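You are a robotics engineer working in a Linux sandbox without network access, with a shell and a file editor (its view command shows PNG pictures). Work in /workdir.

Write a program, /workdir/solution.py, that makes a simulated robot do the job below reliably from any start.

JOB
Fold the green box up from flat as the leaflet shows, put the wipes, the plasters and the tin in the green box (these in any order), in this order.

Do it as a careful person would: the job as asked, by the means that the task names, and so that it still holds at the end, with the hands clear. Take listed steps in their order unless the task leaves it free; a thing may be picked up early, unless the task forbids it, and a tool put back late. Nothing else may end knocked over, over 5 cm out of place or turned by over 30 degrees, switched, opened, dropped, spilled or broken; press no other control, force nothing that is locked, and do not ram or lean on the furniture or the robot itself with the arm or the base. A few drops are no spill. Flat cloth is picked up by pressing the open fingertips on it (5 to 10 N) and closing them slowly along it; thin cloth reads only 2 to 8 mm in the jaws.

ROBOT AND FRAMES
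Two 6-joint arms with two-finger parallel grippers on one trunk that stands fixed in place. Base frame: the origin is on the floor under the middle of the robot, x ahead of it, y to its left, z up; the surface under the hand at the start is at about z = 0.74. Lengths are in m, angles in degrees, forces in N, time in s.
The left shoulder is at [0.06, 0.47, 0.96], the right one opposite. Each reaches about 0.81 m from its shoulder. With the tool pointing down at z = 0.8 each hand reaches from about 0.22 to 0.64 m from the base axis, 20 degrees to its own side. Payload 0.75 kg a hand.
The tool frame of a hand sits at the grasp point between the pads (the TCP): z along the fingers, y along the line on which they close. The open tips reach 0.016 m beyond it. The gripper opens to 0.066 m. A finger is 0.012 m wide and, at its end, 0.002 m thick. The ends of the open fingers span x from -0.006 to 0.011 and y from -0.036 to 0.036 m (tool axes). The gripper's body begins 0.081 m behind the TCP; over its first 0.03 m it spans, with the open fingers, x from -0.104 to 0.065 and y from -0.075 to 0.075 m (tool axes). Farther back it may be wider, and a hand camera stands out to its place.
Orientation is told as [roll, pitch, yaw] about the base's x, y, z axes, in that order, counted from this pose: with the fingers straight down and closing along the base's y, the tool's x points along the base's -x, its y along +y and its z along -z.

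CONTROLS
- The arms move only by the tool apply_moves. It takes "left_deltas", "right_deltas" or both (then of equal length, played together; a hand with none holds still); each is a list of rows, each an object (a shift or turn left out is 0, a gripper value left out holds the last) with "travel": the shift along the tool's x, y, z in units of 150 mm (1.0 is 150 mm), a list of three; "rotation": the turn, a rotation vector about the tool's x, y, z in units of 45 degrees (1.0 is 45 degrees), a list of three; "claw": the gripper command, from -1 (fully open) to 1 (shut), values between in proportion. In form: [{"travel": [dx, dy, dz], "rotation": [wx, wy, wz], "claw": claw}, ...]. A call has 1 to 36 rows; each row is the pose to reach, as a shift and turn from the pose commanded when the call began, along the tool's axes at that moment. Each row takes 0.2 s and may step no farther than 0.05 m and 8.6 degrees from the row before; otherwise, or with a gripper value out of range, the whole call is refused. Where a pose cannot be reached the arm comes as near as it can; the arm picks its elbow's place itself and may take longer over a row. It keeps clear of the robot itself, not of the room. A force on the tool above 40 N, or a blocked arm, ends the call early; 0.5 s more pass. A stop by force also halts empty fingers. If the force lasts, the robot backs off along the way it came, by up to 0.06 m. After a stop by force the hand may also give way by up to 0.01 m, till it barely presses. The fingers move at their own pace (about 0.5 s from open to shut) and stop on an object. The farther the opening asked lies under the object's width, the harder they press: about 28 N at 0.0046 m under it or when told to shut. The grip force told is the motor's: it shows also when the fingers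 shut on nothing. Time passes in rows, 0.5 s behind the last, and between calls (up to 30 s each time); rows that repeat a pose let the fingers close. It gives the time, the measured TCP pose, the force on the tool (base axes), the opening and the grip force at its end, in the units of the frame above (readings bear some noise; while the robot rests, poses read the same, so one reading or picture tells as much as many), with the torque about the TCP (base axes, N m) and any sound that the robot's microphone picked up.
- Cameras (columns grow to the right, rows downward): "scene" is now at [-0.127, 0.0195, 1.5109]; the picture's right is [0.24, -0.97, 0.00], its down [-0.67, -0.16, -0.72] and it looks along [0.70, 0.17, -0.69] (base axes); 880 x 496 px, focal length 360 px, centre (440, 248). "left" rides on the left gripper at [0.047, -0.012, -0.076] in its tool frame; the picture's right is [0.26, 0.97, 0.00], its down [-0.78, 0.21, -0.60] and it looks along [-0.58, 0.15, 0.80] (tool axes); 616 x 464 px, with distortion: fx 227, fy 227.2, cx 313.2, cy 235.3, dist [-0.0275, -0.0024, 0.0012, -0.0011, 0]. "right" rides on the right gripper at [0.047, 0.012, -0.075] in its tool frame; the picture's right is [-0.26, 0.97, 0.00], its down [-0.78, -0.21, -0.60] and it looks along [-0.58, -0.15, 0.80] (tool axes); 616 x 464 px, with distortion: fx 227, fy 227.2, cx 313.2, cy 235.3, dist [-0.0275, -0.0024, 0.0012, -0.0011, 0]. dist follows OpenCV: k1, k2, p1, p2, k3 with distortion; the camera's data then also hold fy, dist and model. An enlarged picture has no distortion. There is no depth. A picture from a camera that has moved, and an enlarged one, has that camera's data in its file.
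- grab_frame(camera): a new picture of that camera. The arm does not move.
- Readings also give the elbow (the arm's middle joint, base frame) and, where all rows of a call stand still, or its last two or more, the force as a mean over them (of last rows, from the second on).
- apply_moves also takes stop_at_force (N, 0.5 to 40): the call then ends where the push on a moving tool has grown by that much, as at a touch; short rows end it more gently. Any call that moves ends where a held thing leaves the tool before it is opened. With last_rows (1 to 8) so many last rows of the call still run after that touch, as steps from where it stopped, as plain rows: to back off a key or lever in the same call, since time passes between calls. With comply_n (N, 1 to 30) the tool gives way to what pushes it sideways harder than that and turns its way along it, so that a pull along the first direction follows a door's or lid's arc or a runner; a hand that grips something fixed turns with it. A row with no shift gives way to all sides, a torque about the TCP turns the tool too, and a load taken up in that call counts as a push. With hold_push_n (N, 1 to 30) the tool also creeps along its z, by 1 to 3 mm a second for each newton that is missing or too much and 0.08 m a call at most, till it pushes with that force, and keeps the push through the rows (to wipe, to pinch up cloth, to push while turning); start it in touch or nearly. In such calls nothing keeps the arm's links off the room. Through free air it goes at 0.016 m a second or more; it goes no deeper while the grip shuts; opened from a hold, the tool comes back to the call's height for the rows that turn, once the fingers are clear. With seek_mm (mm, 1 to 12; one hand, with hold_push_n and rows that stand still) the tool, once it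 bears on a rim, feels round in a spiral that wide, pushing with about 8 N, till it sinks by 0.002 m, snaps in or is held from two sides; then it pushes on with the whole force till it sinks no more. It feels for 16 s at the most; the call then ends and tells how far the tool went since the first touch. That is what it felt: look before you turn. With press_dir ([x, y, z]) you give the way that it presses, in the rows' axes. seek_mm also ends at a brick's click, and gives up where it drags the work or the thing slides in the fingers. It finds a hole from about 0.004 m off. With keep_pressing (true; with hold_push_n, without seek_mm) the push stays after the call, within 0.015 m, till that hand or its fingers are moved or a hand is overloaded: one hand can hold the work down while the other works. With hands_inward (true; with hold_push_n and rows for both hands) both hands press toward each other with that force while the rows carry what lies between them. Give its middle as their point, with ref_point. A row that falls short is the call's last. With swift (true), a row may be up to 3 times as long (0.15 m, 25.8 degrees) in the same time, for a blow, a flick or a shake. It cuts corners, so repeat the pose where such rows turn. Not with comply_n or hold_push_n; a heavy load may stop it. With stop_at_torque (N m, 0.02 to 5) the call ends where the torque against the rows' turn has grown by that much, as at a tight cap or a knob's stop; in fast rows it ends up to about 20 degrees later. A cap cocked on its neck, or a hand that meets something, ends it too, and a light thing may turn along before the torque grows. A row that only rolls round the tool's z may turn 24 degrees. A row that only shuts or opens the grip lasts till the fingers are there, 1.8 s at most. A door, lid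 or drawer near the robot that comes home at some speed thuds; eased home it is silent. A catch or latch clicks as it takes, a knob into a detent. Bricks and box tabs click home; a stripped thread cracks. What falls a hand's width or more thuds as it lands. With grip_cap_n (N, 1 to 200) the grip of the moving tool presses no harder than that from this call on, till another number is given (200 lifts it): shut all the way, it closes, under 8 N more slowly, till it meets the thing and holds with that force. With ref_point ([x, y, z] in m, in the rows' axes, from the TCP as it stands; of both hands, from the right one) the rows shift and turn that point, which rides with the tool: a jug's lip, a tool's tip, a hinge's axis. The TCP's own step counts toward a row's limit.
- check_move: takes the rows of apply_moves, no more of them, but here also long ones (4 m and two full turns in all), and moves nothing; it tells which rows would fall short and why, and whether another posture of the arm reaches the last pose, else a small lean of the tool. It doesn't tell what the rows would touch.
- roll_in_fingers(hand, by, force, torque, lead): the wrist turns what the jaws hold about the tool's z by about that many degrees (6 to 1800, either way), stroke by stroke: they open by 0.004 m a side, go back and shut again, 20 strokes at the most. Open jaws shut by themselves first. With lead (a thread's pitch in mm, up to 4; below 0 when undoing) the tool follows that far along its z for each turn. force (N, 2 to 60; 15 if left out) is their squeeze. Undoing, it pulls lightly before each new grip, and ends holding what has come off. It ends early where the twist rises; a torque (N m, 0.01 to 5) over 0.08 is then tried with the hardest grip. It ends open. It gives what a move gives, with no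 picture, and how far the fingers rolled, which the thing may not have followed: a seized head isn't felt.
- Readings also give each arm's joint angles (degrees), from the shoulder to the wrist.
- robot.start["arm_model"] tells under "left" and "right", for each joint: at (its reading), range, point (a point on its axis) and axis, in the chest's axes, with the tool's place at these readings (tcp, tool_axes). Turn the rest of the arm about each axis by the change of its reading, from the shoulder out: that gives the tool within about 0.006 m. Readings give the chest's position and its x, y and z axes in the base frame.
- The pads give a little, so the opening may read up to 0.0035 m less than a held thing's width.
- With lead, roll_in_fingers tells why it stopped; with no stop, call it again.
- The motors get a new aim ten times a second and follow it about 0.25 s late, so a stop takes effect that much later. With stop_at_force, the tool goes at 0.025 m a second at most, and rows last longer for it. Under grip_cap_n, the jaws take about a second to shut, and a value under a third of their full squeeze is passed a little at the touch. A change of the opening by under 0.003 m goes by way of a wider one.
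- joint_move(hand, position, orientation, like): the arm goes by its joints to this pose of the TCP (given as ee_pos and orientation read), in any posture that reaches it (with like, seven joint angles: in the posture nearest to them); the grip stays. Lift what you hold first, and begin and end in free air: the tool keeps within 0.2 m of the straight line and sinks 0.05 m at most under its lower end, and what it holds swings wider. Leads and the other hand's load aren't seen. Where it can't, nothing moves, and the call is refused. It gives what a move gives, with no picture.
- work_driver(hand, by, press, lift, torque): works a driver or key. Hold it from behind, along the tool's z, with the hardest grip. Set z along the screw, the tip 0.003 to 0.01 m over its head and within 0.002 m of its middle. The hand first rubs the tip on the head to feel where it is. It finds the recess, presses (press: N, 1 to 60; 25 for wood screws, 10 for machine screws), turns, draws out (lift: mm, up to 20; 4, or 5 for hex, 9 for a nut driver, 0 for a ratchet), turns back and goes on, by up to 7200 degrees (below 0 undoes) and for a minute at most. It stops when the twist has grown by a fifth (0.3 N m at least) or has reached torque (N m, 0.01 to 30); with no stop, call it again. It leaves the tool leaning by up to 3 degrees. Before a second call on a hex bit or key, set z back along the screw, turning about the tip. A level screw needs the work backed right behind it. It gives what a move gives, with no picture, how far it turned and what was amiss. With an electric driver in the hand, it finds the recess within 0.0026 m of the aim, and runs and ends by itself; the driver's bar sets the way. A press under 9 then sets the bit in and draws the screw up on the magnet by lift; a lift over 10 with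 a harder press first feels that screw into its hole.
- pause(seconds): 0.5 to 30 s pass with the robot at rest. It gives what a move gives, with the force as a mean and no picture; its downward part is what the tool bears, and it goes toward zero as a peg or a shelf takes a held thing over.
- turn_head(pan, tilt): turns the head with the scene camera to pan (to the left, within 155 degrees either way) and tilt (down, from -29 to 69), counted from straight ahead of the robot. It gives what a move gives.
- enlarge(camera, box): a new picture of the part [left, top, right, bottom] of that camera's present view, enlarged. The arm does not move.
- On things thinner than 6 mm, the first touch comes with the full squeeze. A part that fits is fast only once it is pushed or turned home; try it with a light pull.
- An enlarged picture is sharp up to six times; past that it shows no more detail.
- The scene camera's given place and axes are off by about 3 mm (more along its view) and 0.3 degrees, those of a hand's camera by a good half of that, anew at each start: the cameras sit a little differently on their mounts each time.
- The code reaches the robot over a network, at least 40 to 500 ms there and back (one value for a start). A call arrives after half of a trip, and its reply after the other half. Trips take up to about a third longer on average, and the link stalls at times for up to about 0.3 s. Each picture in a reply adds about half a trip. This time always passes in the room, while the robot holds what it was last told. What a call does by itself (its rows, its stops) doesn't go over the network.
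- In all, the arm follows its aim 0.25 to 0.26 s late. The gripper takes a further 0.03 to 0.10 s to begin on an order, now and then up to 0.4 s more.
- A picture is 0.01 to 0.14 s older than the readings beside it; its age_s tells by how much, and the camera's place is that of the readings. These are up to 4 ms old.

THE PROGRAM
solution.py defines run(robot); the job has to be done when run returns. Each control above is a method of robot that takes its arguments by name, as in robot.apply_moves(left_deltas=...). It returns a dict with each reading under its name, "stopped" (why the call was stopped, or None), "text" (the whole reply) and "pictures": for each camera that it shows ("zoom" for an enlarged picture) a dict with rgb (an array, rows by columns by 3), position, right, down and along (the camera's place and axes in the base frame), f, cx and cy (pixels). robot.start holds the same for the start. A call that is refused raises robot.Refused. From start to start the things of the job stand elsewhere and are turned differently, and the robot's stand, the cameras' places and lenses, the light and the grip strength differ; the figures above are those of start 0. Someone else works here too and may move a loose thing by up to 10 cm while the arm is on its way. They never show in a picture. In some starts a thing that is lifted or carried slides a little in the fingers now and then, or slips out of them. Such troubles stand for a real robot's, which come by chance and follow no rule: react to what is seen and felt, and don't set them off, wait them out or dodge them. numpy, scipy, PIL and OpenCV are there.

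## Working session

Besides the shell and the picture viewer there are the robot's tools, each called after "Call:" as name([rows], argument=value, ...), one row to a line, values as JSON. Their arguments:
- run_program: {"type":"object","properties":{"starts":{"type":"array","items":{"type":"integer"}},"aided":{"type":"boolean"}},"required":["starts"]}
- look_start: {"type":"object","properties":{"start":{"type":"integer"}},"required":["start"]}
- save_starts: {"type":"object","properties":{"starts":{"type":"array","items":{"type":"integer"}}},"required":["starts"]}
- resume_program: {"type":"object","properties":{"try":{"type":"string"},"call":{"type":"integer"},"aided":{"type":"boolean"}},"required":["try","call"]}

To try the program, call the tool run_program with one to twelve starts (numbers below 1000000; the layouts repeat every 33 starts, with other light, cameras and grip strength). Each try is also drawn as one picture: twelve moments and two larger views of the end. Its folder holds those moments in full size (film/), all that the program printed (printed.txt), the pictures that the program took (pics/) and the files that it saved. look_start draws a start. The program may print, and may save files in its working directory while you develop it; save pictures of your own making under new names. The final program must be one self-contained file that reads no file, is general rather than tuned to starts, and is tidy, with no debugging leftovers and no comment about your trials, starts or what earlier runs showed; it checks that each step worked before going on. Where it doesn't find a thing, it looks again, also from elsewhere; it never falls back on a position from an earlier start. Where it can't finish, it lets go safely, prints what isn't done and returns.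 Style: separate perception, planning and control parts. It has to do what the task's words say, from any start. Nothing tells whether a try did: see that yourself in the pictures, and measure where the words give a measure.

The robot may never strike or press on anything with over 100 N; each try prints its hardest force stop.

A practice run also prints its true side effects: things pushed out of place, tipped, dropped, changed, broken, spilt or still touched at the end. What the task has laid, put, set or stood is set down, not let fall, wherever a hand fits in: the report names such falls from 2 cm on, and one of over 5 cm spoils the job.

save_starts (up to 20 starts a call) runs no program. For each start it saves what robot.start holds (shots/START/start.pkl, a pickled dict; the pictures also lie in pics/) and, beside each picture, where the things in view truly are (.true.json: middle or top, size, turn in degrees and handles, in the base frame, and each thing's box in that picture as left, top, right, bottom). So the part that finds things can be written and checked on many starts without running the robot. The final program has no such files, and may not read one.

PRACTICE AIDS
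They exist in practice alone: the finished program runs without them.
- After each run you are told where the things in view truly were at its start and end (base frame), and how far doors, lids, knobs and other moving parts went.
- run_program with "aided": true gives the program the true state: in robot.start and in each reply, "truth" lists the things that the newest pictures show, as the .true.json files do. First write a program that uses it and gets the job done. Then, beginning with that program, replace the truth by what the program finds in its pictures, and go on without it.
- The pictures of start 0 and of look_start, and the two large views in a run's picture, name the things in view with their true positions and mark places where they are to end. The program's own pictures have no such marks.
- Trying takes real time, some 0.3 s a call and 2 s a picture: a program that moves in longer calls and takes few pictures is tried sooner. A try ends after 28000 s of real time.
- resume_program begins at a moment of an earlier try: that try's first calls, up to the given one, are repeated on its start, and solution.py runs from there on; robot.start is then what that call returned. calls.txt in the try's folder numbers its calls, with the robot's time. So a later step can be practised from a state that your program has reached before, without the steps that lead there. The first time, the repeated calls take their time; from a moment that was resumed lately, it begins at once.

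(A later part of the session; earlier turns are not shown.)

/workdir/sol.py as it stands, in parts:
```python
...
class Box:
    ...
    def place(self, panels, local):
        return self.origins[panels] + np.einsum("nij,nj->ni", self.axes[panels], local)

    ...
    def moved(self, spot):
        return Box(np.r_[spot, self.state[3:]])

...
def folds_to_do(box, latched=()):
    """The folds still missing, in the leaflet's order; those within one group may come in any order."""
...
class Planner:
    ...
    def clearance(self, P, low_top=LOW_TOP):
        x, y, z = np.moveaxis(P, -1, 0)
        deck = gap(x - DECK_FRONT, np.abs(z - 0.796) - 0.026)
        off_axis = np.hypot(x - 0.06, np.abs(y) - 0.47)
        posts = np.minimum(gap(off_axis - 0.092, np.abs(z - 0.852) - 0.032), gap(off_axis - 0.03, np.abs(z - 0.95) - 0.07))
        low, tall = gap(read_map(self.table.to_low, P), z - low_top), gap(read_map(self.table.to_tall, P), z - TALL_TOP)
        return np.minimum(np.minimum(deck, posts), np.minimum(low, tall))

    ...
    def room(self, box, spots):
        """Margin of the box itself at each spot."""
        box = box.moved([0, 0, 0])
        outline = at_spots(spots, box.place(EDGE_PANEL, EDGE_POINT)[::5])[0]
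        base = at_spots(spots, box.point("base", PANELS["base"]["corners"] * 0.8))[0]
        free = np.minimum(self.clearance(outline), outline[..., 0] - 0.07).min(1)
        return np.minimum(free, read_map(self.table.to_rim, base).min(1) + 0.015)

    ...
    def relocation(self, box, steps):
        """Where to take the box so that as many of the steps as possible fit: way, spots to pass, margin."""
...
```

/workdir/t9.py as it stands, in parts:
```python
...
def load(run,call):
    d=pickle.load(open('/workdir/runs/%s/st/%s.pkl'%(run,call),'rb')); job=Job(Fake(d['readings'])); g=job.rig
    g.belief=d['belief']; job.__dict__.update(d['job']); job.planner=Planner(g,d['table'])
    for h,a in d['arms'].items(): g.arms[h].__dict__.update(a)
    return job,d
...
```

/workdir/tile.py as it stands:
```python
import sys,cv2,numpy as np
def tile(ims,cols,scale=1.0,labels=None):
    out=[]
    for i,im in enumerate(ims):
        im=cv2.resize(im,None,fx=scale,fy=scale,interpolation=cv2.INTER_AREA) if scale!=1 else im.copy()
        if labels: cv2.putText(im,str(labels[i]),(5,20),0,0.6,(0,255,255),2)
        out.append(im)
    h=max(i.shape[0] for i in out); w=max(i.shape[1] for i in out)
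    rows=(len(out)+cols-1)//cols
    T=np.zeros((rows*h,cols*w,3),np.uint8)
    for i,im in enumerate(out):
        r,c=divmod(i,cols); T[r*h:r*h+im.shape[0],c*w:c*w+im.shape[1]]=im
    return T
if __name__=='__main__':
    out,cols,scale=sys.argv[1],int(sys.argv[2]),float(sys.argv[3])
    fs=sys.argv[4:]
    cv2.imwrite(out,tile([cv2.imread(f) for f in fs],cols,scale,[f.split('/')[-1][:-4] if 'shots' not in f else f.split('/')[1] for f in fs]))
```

View /workdir/runs/097_start1985/film.png

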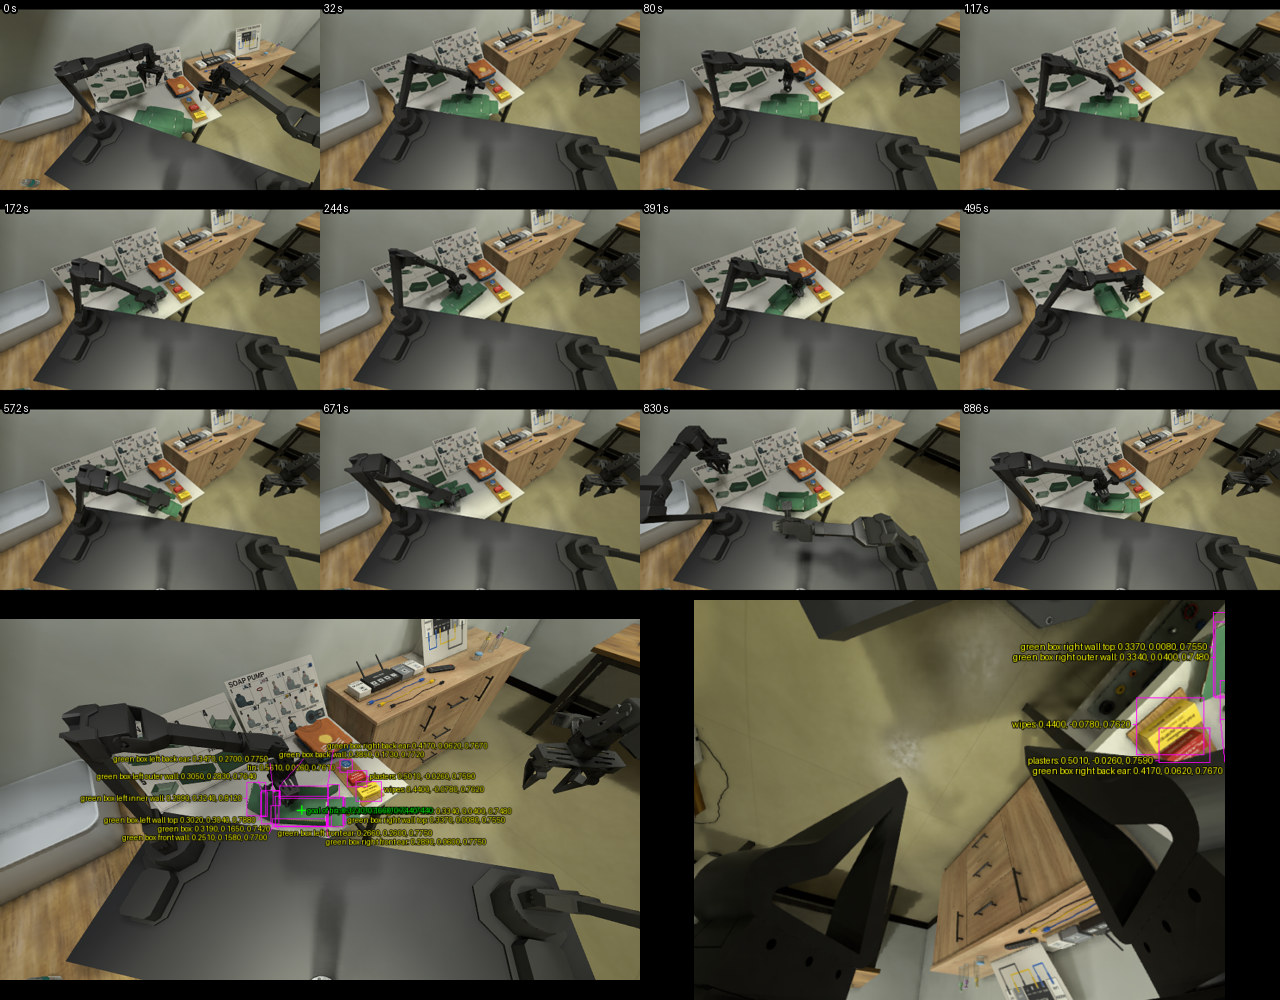

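```bash
cd /workdir; cat src/b_see.py src/c_find.py
```

```text
# ---------------------------------------------------------------------------------------------
# PERCEPTION
# ---------------------------------------------------------------------------------------------

class Picture:
    """A white-balanced camera picture with its lens; the belief corrects its place (p, R)."""

    def __init__(self, data, source, reading=None):
        self.source, self.reading = source, reading
        self.told_p = np.array(data["position"], float)
        self.told_R = Rotation.from_matrix(np.array([data["right"], data["down"], data["along"]]).T).as_matrix()
        self.p, self.R = self.told_p, self.told_R
        self.f = np.array([data["f"], data.get("fy", data["f"])])
        self.c = np.array([data["cx"], data["cy"]]) - 0.5
        self.k = np.array(data.get("dist", np.zeros(5)), float)
        image = cv2.GaussianBlur(data["rgb"].astype(np.float32), (0, 0), 0.6)
        pixels = image[::4, ::4].reshape(-1, 3)
        darkest = pixels.min(1)
        pale = pixels[(darkest > 0.7 * pixels.max(1)) & (darkest > 0.6 * np.percentile(darkest, 97))]
        white = np.median(pale, 0) if len(pale) > 100 else np.full(3, 170.0)
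        self.colour = (image / white).astype(np.float32)

    def project(self, P):
        Q = (P - self.p) @ self.R
        z = np.maximum(Q[..., 2], 0.01)
        x, y, k = Q[..., 0] / z, Q[..., 1] / z, self.k
        r2 = np.minimum(x * x + y * y, 4.0)
        gain = 1 + k[0] * r2 + k[1] * r2 * r2
        return np.stack([x * gain + 2 * k[2] * x * y + k[3] * (r2 + 2 * x * x),
                         y * gain + k[2] * (r2 + 2 * y * y) + 2 * k[3] * x * y], -1) * self.f + self.c

    def shows(self, P, margin=5):
        Q, uv = (P - self.p) @ self.R, self.project(P)
        size = np.array(self.colour.shape[1::-1])
        return ((Q[..., 2] > 0.015) & (np.hypot(Q[..., 0], Q[..., 1]) < 1.8 * Q[..., 2])
                & ((uv > margin) & (uv < size - 1 - margin)).all(-1))

    def sample(self, uv):
        return cv2.remap(self.colour, uv.astype(np.float32), None, cv2.INTER_LINEAR)


def is_card(colour):
    r, g, b = np.moveaxis(colour, -1, 0)
    return (g - r > 0.11 * (g + r + 0.1)) & (g > b)


def is_cut_edge(colour):
    r, g, b = np.moveaxis(colour, -1, 0)
    return (r - b > 0.1 * (r + b + 0.1)) & ~is_card(colour)


def is_robot(colour, brightest=0.36):
    return (colour.mean(-1) < brightest) & ~is_card(colour) & ~is_cut_edge(colour)


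def has_colour_of(name, colour, shaded=False):
    """Yellow, red or blue; shaded takes in the paler and browner tints of a packet's glare and sides."""
    r, g, b = np.moveaxis(colour, -1, 0) + 0.02
    if name == "wipes":
        glare = shaded & (g - b > 0.15 * r) & (g > 0.95 * r) & (r > 0.85)
        return (g < 1.1 * r) & ((g - b > 0.39 * r) & (g > 0.72 * r) | glare)
    if name == "plasters":
        return (g < 0.62 * r) & (shaded | (g - b < 0.17 * r))
    return (b > 1.3 * r) & (b > g)


def is_goods(colour):
    return np.any([has_colour_of(name, colour) for name in GOODS], 0)


def visible_edges(box, pic):
    """Where the picture should show green card end, at a brown cut edge or against the table.

    Returns panel, point in the blank, pixel, outward normal and a short step along the edge for each place.
    """
    axes = box.axes[EDGE_PANEL]
    facing = np.sign(((pic.p - box.origins) * box.axes[..., 2]).sum(1))[EDGE_PANEL, None]
    local = EDGE_POINT + Z * facing * CARD / 2
    P, outward = box.place(EDGE_PANEL, local), np.einsum("nij,nj->ni", axes, EDGE_OUTWARD)
    uv = pic.project(P)
    along = pic.project(P + np.cross(outward, axes[..., 2]) * 0.002) - uv
    normal = along[:, ::-1] * [1, -1] / (np.linalg.norm(along, axis=1, keepdims=True) + 1e-9)
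    normal *= np.sign(((pic.project(P + outward * MM) - uv) * normal).sum(1, keepdims=True))
    band = ((pic.project(P - axes[..., 2] * facing * CARD) - uv) * normal).sum(1)
    pixel = normal @ pic.R[:, :2].T * ((P - pic.p) @ pic.R[:, 2:]) / pic.f[0]
    probes = np.r_[P, P - 4 * pixel, P + 4 * pixel, P + outward * 0.005]
    here, inside, outside, beyond = box.first_hit(pic.p, probes).reshape(4, -1)
    banded = EDGE_CUT & (band > 1.5) & ((beyond - 1) * np.linalg.norm(P - pic.p, axis=1) > 0.01)
    keep = pic.shows(P) & (here > 0.999) & np.isfinite(inside) & (banded | np.isinf(outside))
    keep &= np.linalg.norm(along, axis=1) > 0.5
    return EDGE_PANEL[keep], local[keep], uv[keep], normal[keep], along[keep]


def find_edges(pic, uv, normal, along, reach):
    """Offset along each normal of the nearest end of green card; whether found; whether something is in the way."""
    offsets = np.arange(-reach - 4, reach + 5)
    line = uv[:, None] + normal[:, None] * offsets[:, None]
    colour = sum(pic.sample(line + along[:, None] * k) for k in (-1, 0, 1)) / 3
    green, light, card = colour[..., 1] - colour[..., 0], colour.mean(-1), is_card(colour)
    ground = is_cut_edge(colour) | ~card & (light > 0.3)

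    def at(values, k):
        return values[:, 4 + k:len(offsets) - 4 + k]

    before, step, after = (at(green, k - 1) - at(green, k + 1) for k in (-1, 0, 1))
    good = (step >= after) & (step > before) & (step > 0.3 * at(green, -2))
    good &= (at(card, -2) | at(card, -3)) & at(card, -4) & (at(ground, 1) | at(ground, 2) | at(ground, 3))
    rows, best = np.arange(len(uv)), np.where(good, np.abs(offsets[4:-4]), 1e3).argmin(1)
    a, b, c = before[rows, best], step[rows, best], after[rows, best]
    offset = offsets[4 + best] + np.clip(0.5 * (a - c) / np.minimum(a - 2 * b + c, -1e-6), -1, 1)
    sides = colour[:, [reach, reach + 8]]
    return offset, good[rows, best], (is_robot(sides, 0.62) | is_goods(sides)).any(1)


def evidence(box, pics, tolerance=3):
    """For each panel, how many of its edge points the pictures confirm and how many they deny."""
    counts = np.zeros((2, len(PANELS)))
    for pic in pics:
        panels, local, uv, normal, along = visible_edges(box, pic)
        if len(panels):
            offset, found, covered = find_edges(pic, uv, normal, along, tolerance)
            ray = box.place(panels, local) - pic.p
            distance = np.linalg.norm(ray, axis=1)
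            edge_on = np.abs((ray * box.axes[panels, :, 2]).sum(1)) * WALL * MM * pic.f[0] < 9 * distance ** 2
            covered |= edge_on | (distance < 0.09)
            counts[0] += np.bincount(panels, found * (1 - 0.5 * (offset / (tolerance + 1)) ** 2), len(PANELS))
            counts[1] += np.bincount(panels, ~found & ~covered, len(PANELS))
    return counts


BOX = slice(0, 15)
ARM = {"left": slice(15, 27), "right": slice(27, 39)}
MOUNT = {"left": slice(39, 45), "right": slice(45, 51), "scene": slice(51, 57)}
ARM_SPREAD = np.array([0.5, 0.6, 0.6, 2.5, 2.5, 2.5] + [0.006] * 3 + [0.3] * 3)
ARM_DRIFT = np.array([0.02, 0.02, 0.02, 0.08, 0.08, 0.08] + [0.0002] * 3 + [0.0] * 3)
MOUNT_SPREAD = np.array([0.002] * 3 + [0.25] * 3)
SCENE_SPREAD = np.array([0.003, 0.003, 0.006, 0.3, 0.3, 0.3])
HAND_JITTER = np.array([0.0005] * 3 + [0.12] * 3)
SCENE_JITTER = np.array([0.0003] * 3 + [0.02] * 3)


class Belief:
    """One Gaussian estimate of the box, of the errors in the arms' readings and of the cameras' mounts."""

    def __init__(self):
        spread = np.r_[np.ones(15), ARM_SPREAD, ARM_SPREAD, MOUNT_SPREAD, MOUNT_SPREAD, SCENE_SPREAD]
        self.x, self.C = np.zeros(len(spread)), np.diag(spread ** 2)

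    @property
    def box(self):
        return Box(self.x[BOX])

    def copy(self):
        twin = Belief()
        twin.x, twin.C = self.x.copy(), self.C.copy()
        return twin

    def assume(self, index, value, spread):
        self.x[index] = value
        self.C[index, :] = 0
        self.C[:, index] = 0
        self.C[index, index] = np.square(spread)

    def expect(self, spread, **angles):
        for name, angle in angles.items():
            self.assume(3 + HINGES.index(name), angle, spread)

    def loosen(self, part, spread):
        self.C[part, part] += np.diag(np.square(spread))

    def true_tool(self, hand, reading, x=None):
        """True TCP pose for a reading (position, axes, joints), with the joints' axes and places."""
        error, (p, R, q) = (self.x if x is None else x)[ARM[hand]], reading
        p0, R0 = chain(hand, q)[:2]
        p1, R1, axes, points = chain(hand, q + error[:6])
        tilt, shoulder = turn(error[9:]), SHOULDER[hand]
        return shoulder + error[6:9] + tilt @ (p1 + p - p0 - shoulder), tilt @ R1 @ R0.T @ R, axes, points + error[6:9]

    def as_read(self, hand, p, R):
        """The joint angles that the arm reads when its TCP truly has this pose; spare reach, wrist and elbow."""
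        error, shoulder = self.x[ARM[hand]], SHOULDER[hand]
        tilt = turn(error[9:])
        q, *rest = posture(hand, shoulder + (p - shoulder - error[6:9]) @ tilt, tilt.T @ R)
        return wrap(q - error[:6]), *rest

    def locate(self, pic, x=None, jitter=0.0):
        """Sets the picture's true place; returns the motions (column, axis, pivot, shift) that it depends on."""
        x = self.x if x is None else x
        p, R, motions, none = pic.told_p, pic.told_R, [], np.zeros(3)
        if pic.source != "scene":
            tool_p, tool_R, axes, points = self.true_tool(pic.source, pic.reading, x)
            change, first = tool_R @ pic.reading[1].T, ARM[pic.source].start
            p, R = tool_p + change @ (p - pic.reading[0]), change @ R
            motions += [(first + i, axes[i], points[i], none) for i in range(6)]
            motions += [(first + 6 + i, none, none, axis) for i, axis in enumerate((X, Y, Z))]
            motions += [(first + 9 + i, axis, points[0], none) for i, axis in enumerate((X, Y, Z))]
        mount, first = x[MOUNT[pic.source]] + jitter, MOUNT[pic.source].start
        pic.p, pic.R = p + R @ mount[:3], R @ turn(mount[3:])
        motions += [(first + i, none, none, R[:, i]) for i in range(3)]
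        return motions + [(first + 3 + i, R[:, i], pic.p, none) for i in range(3)]

    def linearise(self, pic, x, jitter, panels, local, normal):
        """Projected model points and the derivatives of their offsets along the normals."""
        box, motions = Box(x[BOX]), self.locate(pic, x, jitter)
        P = box.place(panels, local)
        uv = pic.project(P)
        slope = np.stack([((pic.project(P + axis * 1e-5) - uv) * normal).sum(1) / 1e-5 for axis in (X, Y, Z)], 1)
        moment, J = np.cross(P, slope), np.zeros((len(P), len(x)))

        def rate(axis, pivot):
            return (moment @ axis + slope @ np.cross(pivot, axis)) * RAD

        J[:, :2], J[:, 2] = slope[:, :2], rate(Z, box.p)
        for i, name in enumerate(HINGES):
            axis, pivot = box.frames[name][1] @ PANELS[name]["axis"], box.point(name, PANELS[name]["pivot"])
            J[:, 3 + i] = MOVES_WITH[panels, i] * rate(axis, pivot)
        for column, axis, pivot, shift in motions:
            J[:, column] = -rate(axis, pivot) - slope @ shift
        return uv, J

    def fitted(self, pics, reaches):
        """A new belief whose model lies on the pictures' edges, searched within shrinking reaches (pixels)."""
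        n = len(self.x)
        jitter = np.concatenate([SCENE_JITTER if pic.source == "scene" else HAND_JITTER for pic in pics])
        own = [slice(n + 6 * i, n + 6 * i + 6) for i in range(len(pics))]
        C = np.diag(np.r_[np.zeros(n), jitter] ** 2)
        C[:n, :n] = self.C
        prior, known = np.r_[self.x, 0 * jitter], np.linalg.inv(C)
        state = prior.copy()
        for reach in reaches:
            matches = []
            for pic, part in zip(pics, own):
                self.locate(pic, state[:n], state[part])
                panels, local, uv, normal, along = visible_edges(Box(state[BOX]), pic)
                if len(panels):
                    offset, found, _ = find_edges(pic, uv, normal, along, reach)
                    target = uv + normal * offset[:, None]
                    matches.append((pic, part, panels[found], local[found], target[found], normal[found]))
            for _ in range(2):
                H, gradient = known.copy(), known @ (state - prior)
                for pic, part, panels, local, target, normal in matches:
                    uv, J = self.linearise(pic, state[:n], state[part], panels, local, normal)
                    J = np.c_[J, np.zeros((len(J), len(jitter)))]
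                    J[:, part] = J[:, MOUNT[pic.source]]
                    miss = ((uv - target) * normal).sum(1)
                    weight = 0.35 / (max(1.0, reach / 4) ** 2 + miss ** 2)
                    H, gradient = H + J.T @ (J * weight[:, None]), gradient + J.T @ (weight * miss)
                state = state - np.linalg.solve(H, gradient)
        result = Belief()
        result.x, result.C = state[:n], np.linalg.inv(H)[:n, :n]
        for pic, part in zip(pics, own):
            result.locate(pic, jitter=state[part])
        return result


CELL = 0.005
GRID = np.stack(np.meshgrid(np.arange(-0.1, 1.0, CELL), np.arange(-0.7, 0.9, CELL), [TABLE_Z], indexing="ij"), -1)[:, :, 0]
DECK_SHADOW = 0.2


def cell_of(P):
    return (P[..., :2] - GRID[0, 0, :2]) / CELL


def morph(mask, operation, radius):
    size = 2 * round(radius / CELL) + 1
    disc = cv2.getStructuringElement(cv2.MORPH_ELLIPSE, (size, size))
    return cv2.morphologyEx(mask.astype(np.uint8), operation, disc) > 0


def distance_to(mask):
    """Distance of each cell from the mask, negative inside it."""
    outside, inside = (cv2.distanceTransform(m.astype(np.uint8), cv2.DIST_L2, 5) for m in (~mask, mask))
    return np.clip((outside - inside) * CELL, -1, 1)


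def from_above(pic):
    """The picture laid onto the table's plane, and which cells it shows."""
    return pic.sample(pic.project(GRID)), pic.shows(GRID) & (GRID[..., 0] > DECK_SHADOW)


def silhouette(box, pic):
    """The cells of the table's plane that the box covers in the picture."""
    mask = np.zeros(GRID.shape[:2], np.uint8)
    for name, panel in PANELS.items():
        ray = box.point(name, panel["corners"]) - pic.p
        cells = cell_of(pic.p + ray * (TABLE_Z - pic.p[2]) / ray[:, 2:])
        cv2.fillConvexPoly(mask, np.round(cells[:, ::-1] * 16).astype(np.int32), 1, shift=4)
    return morph(mask, cv2.MORPH_CLOSE, CELL)


def search_box(box, pic, turns, within):
    """The place (x, y, yaw) near the box's own where its shape best covers the green in the picture."""
    colour, shown = from_above(pic)
    green = np.where(is_card(colour), 1.0, np.where(is_robot(colour) | is_goods(colour), 0.0, -1.0)) * shown
    half = round(0.26 / CELL)
    green = np.pad(green, half).astype(np.float32)
    i, j = np.round(cell_of(box.p)).astype(int)
    near, found = np.linalg.norm(GRID - box.p, axis=-1) < within, []
    for yaw in box.yaw + turns:
        shape = silhouette(box.moved([*GRID[i, j, :2], yaw]), pic)
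        template = np.pad(2.0 * shape - morph(shape, cv2.MORPH_DILATE, 0.015), half)
        template = template[i:i + 2 * half + 1, j:j + 2 * half + 1].astype(np.float32)
        score = np.where(near, cv2.matchTemplate(green, template, cv2.TM_CCORR), -np.inf)
        found.append((score.max(), *GRID.reshape(-1, 3)[score.argmax(), :2], yaw))
    return np.array(max(found)[1:])


def refold(box, pics, part):
    """The box with the crease angles of one wall, ear or end flap that agree best with the pictures."""
    moving = MOVES_WITH[:, HINGES.index(part + "o" if part in ("L", "R") else part)]

    def rating(shape):
        confirmed, denied = evidence(shape, pics, 6)
        return confirmed.sum() - denied.sum() if shape is box or confirmed[moving].sum() > 5 else -np.inf

    def best(shapes):
        return max([box] + [box.folded(**shape) for shape in shapes], key=rating)

    if part not in ("L", "R"):
        return best({part: angle} for angle in range(-4, 112, 4))
    outer, strip, inner = (part + panel for panel in "oti")
    bends = {0, 105, 180, round(box.angle[strip] + box.angle[inner])}
    box = best({outer: angle, strip: bend / 2, inner: bend / 2} for angle in range(-2, 95, 4) for bend in bends)
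    return best({strip: bend / 2, inner: bend / 2} for bend in range(0, 185, 6))


class Sighting:
    """A belief fitted to pictures, with how well they bear it out."""

    def __init__(self, prior, pics, reaches):
        self.belief = prior.fitted(pics, reaches)
        self.box = self.belief.box
        confirmed, denied = evidence(self.box, pics)
        self.confirmed, self.score = confirmed.sum(), confirmed.sum() - denied.sum()
        self.doubt = (denied.sum() + 10) / (confirmed.sum() + 1)
        wrong = [name for name, yes, no in zip(HINGES, confirmed[1:], denied[1:]) if no > 3 + 0.4 * yes]
        self.wrong = {name[0] if name[-1] in "oti" else name for name in wrong}


def sight_box(prior, pics, changed=(), reaches=(16, 10, 6, 4, 3)):
    """Fits the belief to the pictures, and tries other angles for the parts that may have changed."""
    best, parts = Sighting(prior, pics, reaches), set(changed)
    for _ in range(2):
        box, start = best.box, prior.copy()
        for part in sorted(parts, key=lambda name: (name not in ("F", "B"), name)):
            box = refold(box, pics, part)
        angles = {name: box.angle[name] for name in HINGES if abs(box.angle[name] - best.box.angle[name]) > 3}
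        if not angles:
            break
        if prior.C[0, 0] > 0.003 ** 2:
            start.x[:3] = best.box.state[:3]
        start.expect(5, **angles)
        trial = Sighting(start, pics, reaches[-4:])
        if trial.score < best.score + 4 or trial.confirmed < best.confirmed + 2:
            break
        best, prior, parts = trial, start, trial.wrong & parts
    return best


class TableMap:
    """Distances on the table's plane: to low things, to tall things, and to the end of the free table top."""

    def __init__(self, pic, box):
        colour, shown = from_above(pic)
        light, covered = colour.mean(-1), morph(silhouette(box, pic), cv2.MORPH_DILATE, 0.015)
        tint = np.ptp(colour, axis=-1) / (light + 0.05)
        pale = shown & (tint < 0.2) & ~is_robot(colour)
        contrast = np.abs(light - cv2.GaussianBlur(light, (0, 0), 1.2)) / (light + 0.01)
        plain = morph(pale & (contrast < 0.025) | covered, cv2.MORPH_OPEN, 0.03)
        labels = cv2.connectedComponents(plain.astype(np.uint8), connectivity=4)[1]
        table = labels == labels[tuple(np.round(cell_of(box.p)).astype(int))]
        table = morph(table, cv2.MORPH_DILATE, 0.01) & (pale | covered)
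        red, green, blue = np.moveaxis(colour, -1, 0)
        coloured = shown & ~is_robot(colour) & ((red > 1.2 * green) | (blue > 1.3 * red) | (tint > 0.7))
        low = morph(morph(coloured & ~covered, cv2.MORPH_CLOSE, 0.01), cv2.MORPH_OPEN, 0.01)
        low |= morph(low, cv2.MORPH_DILATE, 0.07) & shown & ~table & ~covered & (light < 0.6 * np.median(light[table]))
        printed = morph((pale | shown & is_card(colour)) & ~table & ~low, cv2.MORPH_CLOSE, 0.01)
        patches = cv2.connectedComponents(morph(printed, cv2.MORPH_OPEN, 0.03).astype(np.uint8))[1]
        inner = np.where(morph(patches > 0, cv2.MORPH_ERODE, 0.02), patches, 0)
        marks = np.bincount(inner.ravel(), ((contrast > 0.06) & (light > 0.55)).ravel(), patches.max() + 1)
        tall = (patches > 0) & (marks[patches] * CELL ** 2 > 0.003)
        self.to_low, self.to_tall, self.to_rim = distance_to(low), distance_to(tall), distance_to(~table)
```

```bash
cd /workdir; sed -n 20,40p runs/097_start1985/log.txt | cut -c1-260; cat t9.py; cat lk.py; grep -n "class Box" -B45 -A75 src/a_geo.py
```

```text
 101 s  raise B
70 t101 raise B  | (290,175,-81) B34
   see 74 sl s204 d0.06 err 4.6 -3.3 0.3 
   see 83 sl s184 d0.07 err 4.5 -3.0 0.5 
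 118 s  bend B
83 t118 bend B  | (278,174,-82) B55
   see 86 sl s185 d0.07 err 4.5 -3.0 0.5 
  !! 93 [('left hand out of reach, approached as far as the arm can', "row 4 (row 4: the arm would meet the robot's body; short by 0.004 m and 0.0 degrees)")]
Interrupted (bend B): a pose was not reached
  !! 96 [('left hand out of reach, approached as far as the arm can', "row 1 (row 1: the arm would meet the robot's body; short by 0.018 m and 1.0 degrees)")]
   see 105 sl s201 d0.15 F LF err 4.6 -3.1 0.7 
   see 105 sl s202 d0.15 F LF err 4.8 -4.5 0.7 
   see 105 sl s202 d0.15 F LF err 4.3 -1.7 0.7 
   see 105 sl s201 d0.15 F LF err 5.5 -2.9 0.7 
   see 105 sl s202 d0.15 F LF err 3.6 -3.3 0.7 
105 t150 move {'wall': 'B'} -> [ 345.  236. -228.] | (251,178,-79) B67
   see 108 sl s201 d0.06 err 3.6 -1.8 0.7 F-6
   see 116 sl s233 d0.05 err 5.3 2.2 -0.9 F-4 RB+41
 174 s  bend B
116 t174 bend B  | (351,224,146 T2) B69 RB-41
   see 120 sl s192 d0.05 err 5.0 2.1 -0.8 F-4 RB+41
from tv import *
import pickle,sys,sol
class Fake:
    def __init__(s,r): s.start=r
def load(run,call):
    d=pickle.load(open('/workdir/runs/%s/st/%s.pkl'%(run,call),'rb')); job=Job(Fake(d['readings'])); g=job.rig
    g.belief=d['belief']; job.__dict__.update(d['job']); job.planner=Planner(g,d['table'])
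    for h,a in d['arms'].items(): g.arms[h].__dict__.update(a)
    return job,d
if __name__=='__main__':
    job,d=load('091_start25',490); P=job.planner
    t=d['T']['tin']; th=Thing('tin',np.array(GOODS['tin'])*MM,np.array(t['centre']),np.eye(3)); print(th.p,{k:v.p for k,v in job.things.items()}, job.rig.belief.x[ARM['left']].round(3))
    for pitch in (24,34,42,50):
      for spin in range(0,360,30):
        g=Grasp(th,spin,pitch,0,0.018); p,R=g.pose(th); h=g.hover(th,TRAVEL_Z)[0]
        m=P.pose_margin('left',np.array([p,h]),np.array([R,R]),HAND_PARTS[4:5])[0]
        pts=g.points(th); room=P.clearance(pts,np.where(gripper_points(0)[:,2]<-0.06,LOW_TOP,0)).min(); apart=min(b.distance(pts).min() for b in [job.box]+[v for k,v in job.things.items() if k!='tin'])
        if m>-0.03: print(pitch,spin,'m%.0f room%.0f apart%.0f low%.0f'%(m*1e3,room*1e3,apart*1e3,(pts[:,2].min()-TABLE_Z)*1e3),g.fits,job.rig.belief.as_read('left',p-R@TIP,R)[0].round())
      for spin in range(0,360,30):
        g=Grasp(th,spin,-pitch,0,0.018); p,R=g.pose(th); h=g.hover(th,TRAVEL_Z)[0]
        m=P.pose_margin('left',np.array([p,h]),np.array([R,R]),HAND_PARTS[4:5])[0]
        pts=g.points(th); room=P.clearance(pts,np.where(gripper_points(0)[:,2]<-0.06,LOW_TOP,0)).min(); apart=min(b.distance(pts).min() for b in [job.box]+[v for k,v in job.things.items() if k!='tin'])
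        if m>-0.03: print(-pitch,spin,'m%.0f room%.0f apart%.0f low%.0f'%(m*1e3,room*1e3,apart*1e3,(pts[:,2].min()-TABLE_Z)*1e3),g.fits,job.rig.belief.as_read('left',p-R@TIP,R)[0].round())
"""replay saved looks: lk.py show run call... | lk.py all run..."""
from dv import *
def load_look(f):
    d=pickle.load(open(f,'rb')); pics=[]
    for data,src,rd in d['pics']:
        data=dict(data,rgb=cv2.imdecode(data['rgb'],1)); p=Picture(data,src,rd); p.data=data; pics.append(p)
    return d,pics
def rdir(r): return glob.glob('/workdir/runs/%s*'%r)[0]
if __name__=='__main__':
  if sys.argv[1]=='show':
    ims=[];labs=[]
    for a in sys.argv[2:]:
        r,c=a.split(':'); d,pics=load_look(rdir(r)+'/looks/%s.pkl'%c); s=sight_box(d['prior'],pics,d['changed'],d['reaches'] or (16,10,6,4,3))
        print(a,'s%.0f d%.2f'%(s.score,s.doubt),s.wrong,errors(s.box,d['T']))
        for p in pics: s.belief.locate(p); ims.append(draw(p,s.box)); labs.append(a)
    cv2.imwrite('v/a.png',tile(ims,4 if len(ims)>4 else 2,0.75 if len(ims)>4 else 1,labs))
  else:
    for r in sys.argv[2:]:
        out=[]
        for f in sorted(glob.glob(rdir(r)+'/looks/*.pkl'),key=lambda f:int(os.path.basename(f)[:-4])):
            d,pics=load_look(f); pr=d['prior']; t=true_box(d['T']); 
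            if abs(wrap(pr.x[2]-t.yaw))>90:
                sw=str.maketrans('FBLR','BFRL'); t=Box(np.r_[t.state[:2],t.yaw+180,[t.angle[h.translate(sw)] for h in HINGES]])
            for k,h in enumerate(HINGES):
                if abs(pr.x[3+k]-t.angle[h])>12 and h not in d['changed'] and h[0] not in d['changed']: pr.x[3+k]=t.angle[h]
            s=sight_box(pr,pics,d['changed'],d['reaches'] or (16,10,6,4,3)); e=errors(s.box,d['T']).split()[4:]
            out.append('%s:%.2f%s'%(os.path.basename(f)[:-4],s.doubt,'['+' '.join(e)+']' if e else ''))
        print(r,' '.join(out))
128-        sy = SIGN[wall]
129-        corners = [(x, y * sy) for x, y in ((95, HALF_WIDTH), (95, 119.5), (-95, 119.5), (-95, HALF_WIDTH))]
130-        panels[wall] = ("base", (0, HALF_WIDTH * sy, 0), X * sy, corners, (1,))
131-        for end in "LR":
132-            sx = SIGN[end]
133-            panels[end + wall] = (wall, (95 * sx, 0, 0), -Y * sx, [(x * sx, y * sy) for x, y in ear], (0, 1, 2, 3, 4))
134-    for end in "LR":
135-        sx = SIGN[end]
136-        for part, parent, x0, x1, y0, y1, cut in (("o", "base", HALF_LENGTH, 156.3, 63, 63, (0, 2)),
137-                                                  ("t", end + "o", 156.3, 163.2, 59, 58.7, (0, 2)),
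138-                                                  ("i", end + "t", 163.2, 219.2, 58.7, 56.3, (0, 1, 2))):
139-            corners = [(x0 * sx, -y0), (x1 * sx, -y1), (x1 * sx, y1), (x0 * sx, y0)]
140-            panels[end + part] = (parent, (x0 * sx, 0, 0), -Y * sx, corners, cut)
141-    return {name: dict(parent=parent, pivot=np.array(pivot) * MM, axis=axis, cut=cut,
142-                       corners=np.c_[corners, np.zeros(len(corners))] * MM)
143-            for name, (parent, pivot, axis, corners, cut) in panels.items()}
144-
145-
146-def panel_edges(panels):
147-    """Points along all sides (panel, point, outward direction, cut or not) and each panel's bounding lines."""
148-    rows, bounds = [], np.zeros((len(panels), 6, 3))
149-    for k, panel in enumerate(panels.values()):
150-        corners = panel["corners"]
151-        for side, (a, b) in enumerate(zip(corners, np.roll(corners, -1, 0))):
152-            outward = unit(np.cross(b - a, Z))
153-            outward *= np.sign(outward @ (a - corners.mean(0)))
154-            bounds[k, side] = outward[0], outward[1], -outward @ a
155-            count = max(1, int(np.linalg.norm(b - a) / 0.006))
156-            for point in a + np.outer(np.arange(count) + 0.5, b - a) / count:
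157-                on_tab = abs(point[0]) > 0.219 and 0.020 < abs(point[1]) < 0.044
158-                rows.append(np.r_[k, point + outward * CARD * on_tab, outward, side in panel["cut"]])
159-    rows = np.array(rows)
160-    return rows[:, 0].astype(int), rows[:, 1:4], rows[:, 4:7], rows[:, 7] > 0, bounds
161-
162-
163-def lineage(name):
164-    return [name] + lineage(PANELS[name]["parent"]) if name else []
165-
166-
167-PANELS = blank_panels()
168-HINGES = list(PANELS)[1:]
169-MOVES_WITH = np.array([[hinge in lineage(name) for hinge in HINGES] for name in PANELS])
170-EDGE_PANEL, EDGE_POINT, EDGE_OUTWARD, EDGE_CUT, PANEL_BOUNDS = panel_edges(PANELS)
171-
172-
173:class Box:
174-    """The box on the table, from its state: x, y, yaw and the angles of its creases."""
175-
176-    def __init__(self, state):
177-        self.state = np.array(state, float)
178-        self.p, self.yaw, self.R = np.r_[self.state[:2], FLOOR_Z], self.state[2], rot(Z, self.state[2])
179-        self.angle = dict(zip(HINGES, self.state[3:]))
180-        self.frames = {"base": (self.p, self.R)}
181-        for name in HINGES:
182-            panel = PANELS[name]
183-            (p, R), fold = self.frames[panel["parent"]], turn(panel["axis"] * self.angle[name])
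184-            self.frames[name] = p + R @ (panel["pivot"] - fold @ panel["pivot"]), R @ fold
185-        self.origins, self.axes = (np.array(part) for part in zip(*self.frames.values()))
186-
187-    def point(self, panel, local):
188-        p, R = self.frames[panel]
189-        return np.asarray(local) @ R.T + p
190-
191-    def place(self, panels, local):
192-        return self.origins[panels] + np.einsum("nij,nj->ni", self.axes[panels], local)
193-
194-    def folded(self, **angles):
195-        return Box(np.r_[self.state[:3], [angles.get(name, self.angle[name]) for name in HINGES]])
196-
197-    def moved(self, spot):
198-        return Box(np.r_[spot, self.state[3:]])
199-
200-    def first_hit(self, eye, points):
201-        """Where the ray from the eye through each point meets a panel, as a share of the way to the point."""
202-        start = np.einsum("pji,pj->pi", self.axes, eye - self.origins)[:, None]
203-        way = (points - eye) @ self.axes
204-        share = -start[..., 2] / (way[..., 2] + 1e-12)
205-        hit = start + way * share[..., None]
206-        hit[..., 2] = 1
207-        inside = (hit @ PANEL_BOUNDS.transpose(0, 2, 1)).max(2) <= 0
208-        return np.where(inside & (share > 0), share, np.inf).min(0)
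209-
210-    def room_inside(self, P):
211-        """How far within the walls of the finished box the points lie, seen from above."""
212-        x, y, _ = np.moveaxis(np.abs((P - self.p) @ self.R), -1, 0)
213-        return np.minimum(0.089 - x, 0.060 - y)
214-
215-    def distance(self, P):
216-        """Distance from the ring of walls of the finished box."""
217-        return gap(np.abs(self.room_inside(P) + 0.005) - 0.005, P[..., 2] - FLOOR_Z - WALL * MM)
218-
219-
220-GOODS = {"tin": (50, 50, 28), "plasters": (70, 42, 24), "wipes": (86, 46, 30)}
221-LABEL_RADIUS = 0.021
222-CIRCLE = np.c_[polar(1, np.arange(0, 360, 7.5)).T, np.zeros(48)]
223-CUBE_EDGES = np.array([np.roll([t, a, b], axis) for axis in range(3) for a in (-1, 1) for b in (-1, 1)
224-                       for t in np.linspace(-0.85, 0.85, 8)])
225-
226-
227-class Thing:
228-    """One of the goods at a pose; at rest its z is up, and the jaws take it across its y."""
229-
230-    def __init__(self, name, size, p, R):
231-        self.name, self.size, self.p, self.R, self.round = name, size, p, R, name == "tin"
232-        self.yaw, self.tilt = np.arctan2(R[1, 0], R[0, 0]) / RAD, np.arccos(min(R[2, 2], 1)) / RAD
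233-        self.bottom, self.top = p[2] - size[2] / 2, p[2] + size[2] / 2
234-
235-    def placed(self, p, R):
236-        return Thing(self.name, self.size, p, R)
237-
238-    def carried(self, before, after):
239-        """The thing after a frame (position, axes) that it rides with has moved."""
240-        change = after[1] @ before[1].T
241-        return self.placed(after[0] + change @ (self.p - before[0]), change @ self.R)
242-
243-    def edges(self):
244-        return self.p + (np.r_[CIRCLE + Z, CIRCLE - Z] if self.round else CUBE_EDGES) * self.size / 2 @ self.R.T
245-
246-    def outline(self, eye):
247-        """Points where its colour ends, as seen from the eye: round the tin's label, or round a whole packet."""
248-        if self.round:
```

```bash
cd /workdir; ls runs/097_start1985/st | sort -n | tr '\n' ' '; cat > t10.py <<'EOF'
from t9 import *
job,d=load('097_start1985',105); P=job.planner; box=job.box
print(box.state.round(3))
groups=folds_to_do(box,[]); steps=[s for g in groups for s in g]; print([s.name for s in steps])
way,path,better=P.relocation(box,steps); print(way.options,better)
for spot in path:
    b=box.moved(spot); pts=b.place(EDGE_PANEL,EDGE_POINT); c=P.clearance(pts); k=c.argmin()
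    print((spot*[1e3,1e3,1]).round(), 'room %.0f'%(P.room(box,spot[None])[0]*1e3), list(PANELS)[EDGE_PANEL[k]], (pts[k]*1e3).round(), 'c%.0f'%(c[k]*1e3), 'minx %.0f'%(pts[:,0].min()*1e3))
EOF
python3 t10.py; awk '$1>=108 && $1<=116' runs/097_start1985/trace.txt | cut -c1-220
```

```text
17.pkl 36.pkl 54.pkl 70.pkl 83.pkl 105.pkl 116.pkl 131.pkl 150.pkl 170.pkl 189.pkl 206.pkl 221.pkl 236.pkl 250.pkl 264.pkl 276.pkl 296.pkl 316.pkl 327.pkl 347.pkl 367.pkl 380.pkl 394.pkl 408.pkl 420.pkl 434.pkl 448.pkl 460.pkl 471.pkl 484.pkl 499.pkl 512.pkl 526.pkl 540.pkl 590.pkl [  0.26   0.18 -78.28  -0.7    0.04   0.11  66.81   0.01  -0.07   0.64  -0.88  -0.61  -0.42  -0.33   0.78]
['bend B', 'pinch F', 'raise F', 'bend F', 'ear LF', 'ear RF', 'ear LB', 'ear RB', 'tip L', 'tip R', 'tuck L', 'tuck R']
{'wall': 'B'} 0.02924535617837551
[255. 176. -78.] room 29 Lo [163. 313. 742.] c29 minx 117
[260. 176. -93.] room 29 RF [153.  30. 741.] c29 minx 136
[ 270.  181. -108.] room 29 RF [155.  59. 741.] c29 minx 121
[ 285.  186. -123.] room 29 RF [151. 100. 741.] c29 minx 117
[ 300.  196. -138.] room 29 RF [148. 148. 741.] c29 minx 101
[ 310.  201. -153.] room 22 RF [151. 194. 741.] c29 minx 91
[ 320.  211. -168.] room 27 RF [157. 250. 741.] c29 minx 95
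[ 330.  221. -183.] room 20 RB [174. 154. 776.] c17 minx 106
[ 340.  231. -198.] room 17 RB [172. 207. 776.] c15 minx 116
[ 345.  236. -213.] room 16 Li [558. 160. 741.] c10 minx 133
[ 345.  236. -228.] room 25 Li [523.  98. 741.] c25 minx 159
109 l [357.8 198.4 854.6] w30.1 g0 F0,-0,1 (251,178,-79) B67 
110 l [348.7 195.9 821.7] w30.1 g0 F1,-0,1 (251,178,-79) B67 
111 l [328.1 191.3 774.7] w2.0 g31 F1,1,0 (247,177,-79) B66 
112 l [327.6 191.2 774.2] w1.9 g31 F1,-5,6 (330,239,138 T4) B69 RB-91 
113 l [290.  180.1 781.7] w30.4 g0 F0,-2,0 (351,224,146 T2) B69 RB-41 
114 l [289.5 183.1 780.7] w30.4 g0 F-0,-0,-2 (351,224,146 T2) B69 RB-41 
```

```bash
cd /workdir; cat dv.py; sed -n 100,122p runs/097_start1985/calls.txt | cut -c1-200
```

```text
"""dev harness for sol.py: logs against truth, saves looks, resume"""
import os,sys,pickle,traceback,time,glob
import sol
from sol import *
from tv import true_box,SHORT,draw
from tile import tile
class Spy:
    def __init__(s,robot):
        s.robot=robot; s.start=robot.start; s.Refused=robot.Refused; s.T={}; s.calls=0; s.time=0; s.seen=[]; s.note(robot.start); s._ang=[]; s.raw=[]; s.job=None; s.trace=False
    def note(s,o):
        if o.get('truth') is not None: s.seen=[t['name'] for t in o.get('truth',[])]
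        for t in o.get('truth',[]): s.T[t['name']]=t
    def __getattr__(s,name):
        f=getattr(s.robot,name)
        def call(**kw):
            try: o=f(**kw)
            except s.Refused as e: s.calls+=1; print('  !! refused',s.calls,str(e)[:200]); raise
            s.calls+=1; s.note(o)
            if 'left_ee_pos' in o:
                s.time=o['time']
                e=[(k,v) for k,v in o.items() if not k.startswith(('left','right','chest','head','stops so')) and k not in('text','time','stopped','truth','pictures')]
                if o.get('stopped'): print('  !! stop',s.calls,str(o['stopped'])[:110],*['%s%s'%(a.hand[0],np.round((np.array(o[a.hand+'_ee_pos'])-a.aim[0])*1000)) for a in s.job.rig.arms.values() if a.pressing])
                e=[x for x in e if not x[0].startswith('stopped in')]
                if e: print('  !!',s.calls,str(e)[:330])
                if name=='apply_moves' and any('reach' in k for k in o): print('  !!',s.calls,[(k,v) for k,v in o.items() if 'reach' in k])
                if name=='apply_moves' and 'green box' in s.T:
                    h='left' if 'left_deltas' in kw else 'right'; b=true_box(s.T)
                    tabs=' '.join('%stab(%.1f,%.1f)'%(e,*Section(b,e).measure(b.point(e+'i',X*SIGN[e]*0.222))) for e in 'LR' if b.angle[e+'t']>20)
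                    open('trace.txt','a').write('%d %s %s w%.1f g%.0f F%.0f,%.0f,%.0f %s %s\n'%(s.calls,h[0],np.round(s.job.rig.arms[h].pose[0]*1000,1),o[h+'_gripper_width']*1000,o[h+'_grip_force'],*o[h+'_wrist_force'],s.angles(),tabs))
                if s.trace and name=='apply_moves':
                    h='left' if 'left_deltas' in kw else 'right'
                    ang=s.angles().split(' '); new=[x for x in ang if x not in getattr(s,'_ang',[])]; s._ang=ang
                    print(' .',s.calls,h[0],'w%.1f g%.0f'%(o[h+'_gripper_width']*1000,o[h+'_grip_force']),'F%.0f,%.0f,%.0f'%tuple(o[h+'_wrist_force']),*new)
            return o
        return call
    def angles(s):
        if 'green box' not in s.T: return ''
        b=true_box(s.T); t=s.T['green box']
        return '(%.0f,%.0f,%d%s) '%(b.p[0]*1000,b.p[1]*1000,b.yaw,' T%d'%t['tilt'] if t['tilt']>1 else '')+' '.join('%s%.0f%s'%(k,v,'' if 'green box '+LONG[k] in s.seen else '?') for k,v in b.angle.items() if abs(v)>3)
LONG={v:k for k,v in SHORT.items()}
def errors(box,T):
    if 'green box' not in T: return ''
    t=true_box(T); x=t.state.copy()
    if abs(wrap(box.yaw-x[2]))>90:
        sw=str.maketrans('FBLR','BFRL'); x=np.r_[x[:2],x[2]+180,[t.angle[h.translate(sw)] for h in HINGES]]
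    e=box.state-x; a=dict(zip(HINGES,e[3:]))
    for m in 'LR': a[m+'i']+=a.pop(m+'t')
    return 'err %.1f %.1f %.1f '%(e[0]*1000,e[1]*1000,wrap(e[2]))+' '.join('%s%+.0f'%(k,v) for k,v in a.items() if abs(v)>2.5)
def shape(box): return '(%.0f,%.0f,%.0f) '%(box.p[0]*1000,box.p[1]*1000,box.yaw)+' '.join('%s%.0f'%(k,v) for k,v in box.angle.items() if abs(v)>3)
def save(job):
    spy=job.rig.robot; os.makedirs('st',exist_ok=True); g=job.rig
    d=dict(belief=g.belief,arms={h:{k:v for k,v in a.__dict__.items() if k!='rig'} for h,a in g.arms.items()},readings={k:v for k,v in g.readings.items() if k!='pictures'},T=spy.T,table=job.planner and job.planner.table,
           job={k:v for k,v in job.__dict__.items() if k not in('rig','left','right','planner')})
    pickle.dump(d,open('st/%d.pkl'%spy.calls,'wb'))
def wrapf(owner,name,before=None,after=None):
    f=getattr(owner,name)
    def g(*a,**k):
        if before: before(*a,**k)
        r=f(*a,**k)
        if after: after(r,*a,**k)
        return r
    setattr(owner,name,g)
def make(robot,run=None,call=None,trace=()):
    spy=Spy(robot); job=spy.job=Job(spy); os.makedirs('looks',exist_ok=True); last={}
    init=Picture.__init__
    def pinit(self,data,source,reading=None): init(self,data,source,reading); self.data=data
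    Picture.__init__=pinit
    def sighted(r,prior,pics,changed=(),reaches=None):
        print('   see',spy.calls,'%s'%''.join(p.source[0] for p in pics),'s%.0f d%.2f'%(r.score,r.doubt),*r.wrong,errors(r.box,spy.T))
        pickle.dump(dict(prior=prior,T=spy.T,changed=changed,reaches=reaches,post=r.belief,pics=[({k:(cv2.imencode('.png',v)[1] if k=='rgb' else v) for k,v in p.data.items()},p.source,p.reading) for p in pics]),open('looks/%d.pkl'%spy.calls,'wb'))
    wrapf(sol,'sight_box',after=sighted)
    def head(kind,txt):
        spy.trace=kind in trace; print(last.get('at',spy.calls),'t%.0f'%spy.time,kind,txt,'|',spy.angles(),flush=True)
    def at(j,*a): last['at']=spy.calls; save(j)
    wrapf(SagModel,'learn',after=lambda r,m,aim,p,R,*a:r or print('  !! resync',spy.calls,m.hand,np.round((p-chain(m.hand,aim)[0])*1000)))
    wrapf(Job,'next_fold',before=at)
    wrapf(Job,'fold',before=lambda j,s,w:head(s.kind,'%s %s'%(s.part,w.options or '')))
    wrapf(Job,'tuck',before=lambda j,s,w:head(s.kind,'%s %s'%(s.part,w[1].options)))
    wrapf(Job,'move_box',before=lambda j,w,p:head('move','%s -> %s'%(w.options,np.round(p[-1]*[1000,1000,1]))))
    wrapf(Job,'calibrate',after=lambda r,j,a:None if last.get(a.hand) else (last.update({a.hand:1}),print('  calib',a.hand,np.round(j.rig.belief.x[ARM[a.hand]]*([1]*6+[1000]*3+[1]*3),1))))
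    wrapf(Job,'next_transfer',before=at)
    wrapf(Job,'transfer',before=lambda j,s,w:head('pack','%s %s spin%d p%d r%d w%.0f slot%s'%(s.thing.name,w.hand,w.options['grasp'].spin,w.options['grasp'].pitch,w.options['grasp'].roll,w.options['grasp'].opening*1000,np.round(s.slot.p[:2]*1000))))
    def thing_log(tag,r,**d):
        th,su=r; t=spy.T.get(th.name); e=''
        if t: e='%s y%+.0f'%(np.round((th.p-t['centre'])*1000,1),0 if th.round else wrap(th.yaw-t['yaw'],180))+(' tilt%.0f/%d'%(th.tilt,t['tilt']) if th.tilt>3 or t['tilt']>1 else '')+('' if th.name in spy.seen else '?')
        print('   %s'%tag,spy.calls,th.name,d['pic'].source[0],'%.2f'%su,e)
        p=d.pop('pic'); pickle.dump(dict(d,result=r,T=spy.T,pic=({k:(cv2.imencode('.png',v)[1] if k=='rgb' else v) for k,v in p.data.items()},p.source,p.p,p.R)),open('things/%d.pkl'%spy.calls,'wb'))
    os.makedirs('things',exist_ok=True)
    wrapf(sol,'sight_thing',before=lambda *a:last.update(inner=1),after=lambda r,n,place,pic,box:(last.update(inner=0),thing_log('find',r,place=place,pic=pic,box=box)))
    wrapf(sol,'fit_thing',after=lambda r,g,sp,views,box:None if last.get('inner') else thing_log('hand' if sp is IN_HAND else 'rest' if sp is AT_REST else 'put ',r,guess=g,spread=sp,pic=views[0].pic,box=box))
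    def inbox(r,arm,pose):
        b=true_box(spy.T); print('   set',spy.calls,*['%s%s%s'%(n[0],np.round((np.array(spy.T[n]['centre'])-b.p)@b.R*1000).astype(int),'y%.0f'%wrap(spy.T[n]['yaw']-b.yaw-90,180) if n!='tin' else '') for n in GOODS if n in spy.T and np.linalg.norm(spy.T[n]['centre']-b.p)<0.12])
    wrapf(sol,'set_down',after=inbox)
    job.head=head
    if run:
        d=pickle.load(open('/workdir/runs/%s/st/%d.pkl'%(run,call),'rb')); spy.calls=call; g=job.rig
        g.belief=d['belief']; g.readings=d['readings']; spy.T=d['T']; job.__dict__.update(d['job']); job.planner=Planner(g,d['table']); last.update(left=1)
        for h,a in d['arms'].items(): g.arms[h].__dict__.update(a)
        g.picture('scene'); job.survey=lambda:None
    Job.head=staticmethod(head); del job.head
    return spy,job
def main(robot,run=None,call=None,trace=(),only=None):
    real=sys.stdout; sys.stdout=open('log.txt','w',buffering=1)
    spy,job=make(robot,run,call,trace)
    if run: del job.survey; Job.survey=lambda s:None
    try: only(job) if only else job.run()
    except Exception: traceback.print_exc(file=sys.stdout)
    save(job); print('END',spy.calls,'t%.0f'%spy.time,spy.angles(),flush=True)
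    sys.stdout=real; print(*[l[:130] for l in open('log.txt').read().splitlines() if l.startswith(('Inter','Stop','Left','Not','Done','END','Trace','INT'))][-8:],sep='\n')
100 144.7 s joint_move
101 145.9 s turn_head
102 146.2 s grab_frame
103 146.6 s enlarge
104 149.9 s apply_moves
105 150.2 s grab_frame
106 160.3 s apply_moves
107 160.5 s enlarge
108 160.8 s grab_frame
109 162.2 s apply_moves
110 163.6 s apply_moves
111 164.7 s apply_moves
112 171.5 s apply_moves
113 172.6 s apply_moves
114 174.2 s apply_moves
115 174.4 s enlarge
116 174.8 s grab_frame
117 175.9 s apply_moves
118 177.4 s apply_moves
119 177.6 s enlarge
120 178.0 s grab_frame
121 179.7 s apply_moves
122 180.8 s apply_moves
```

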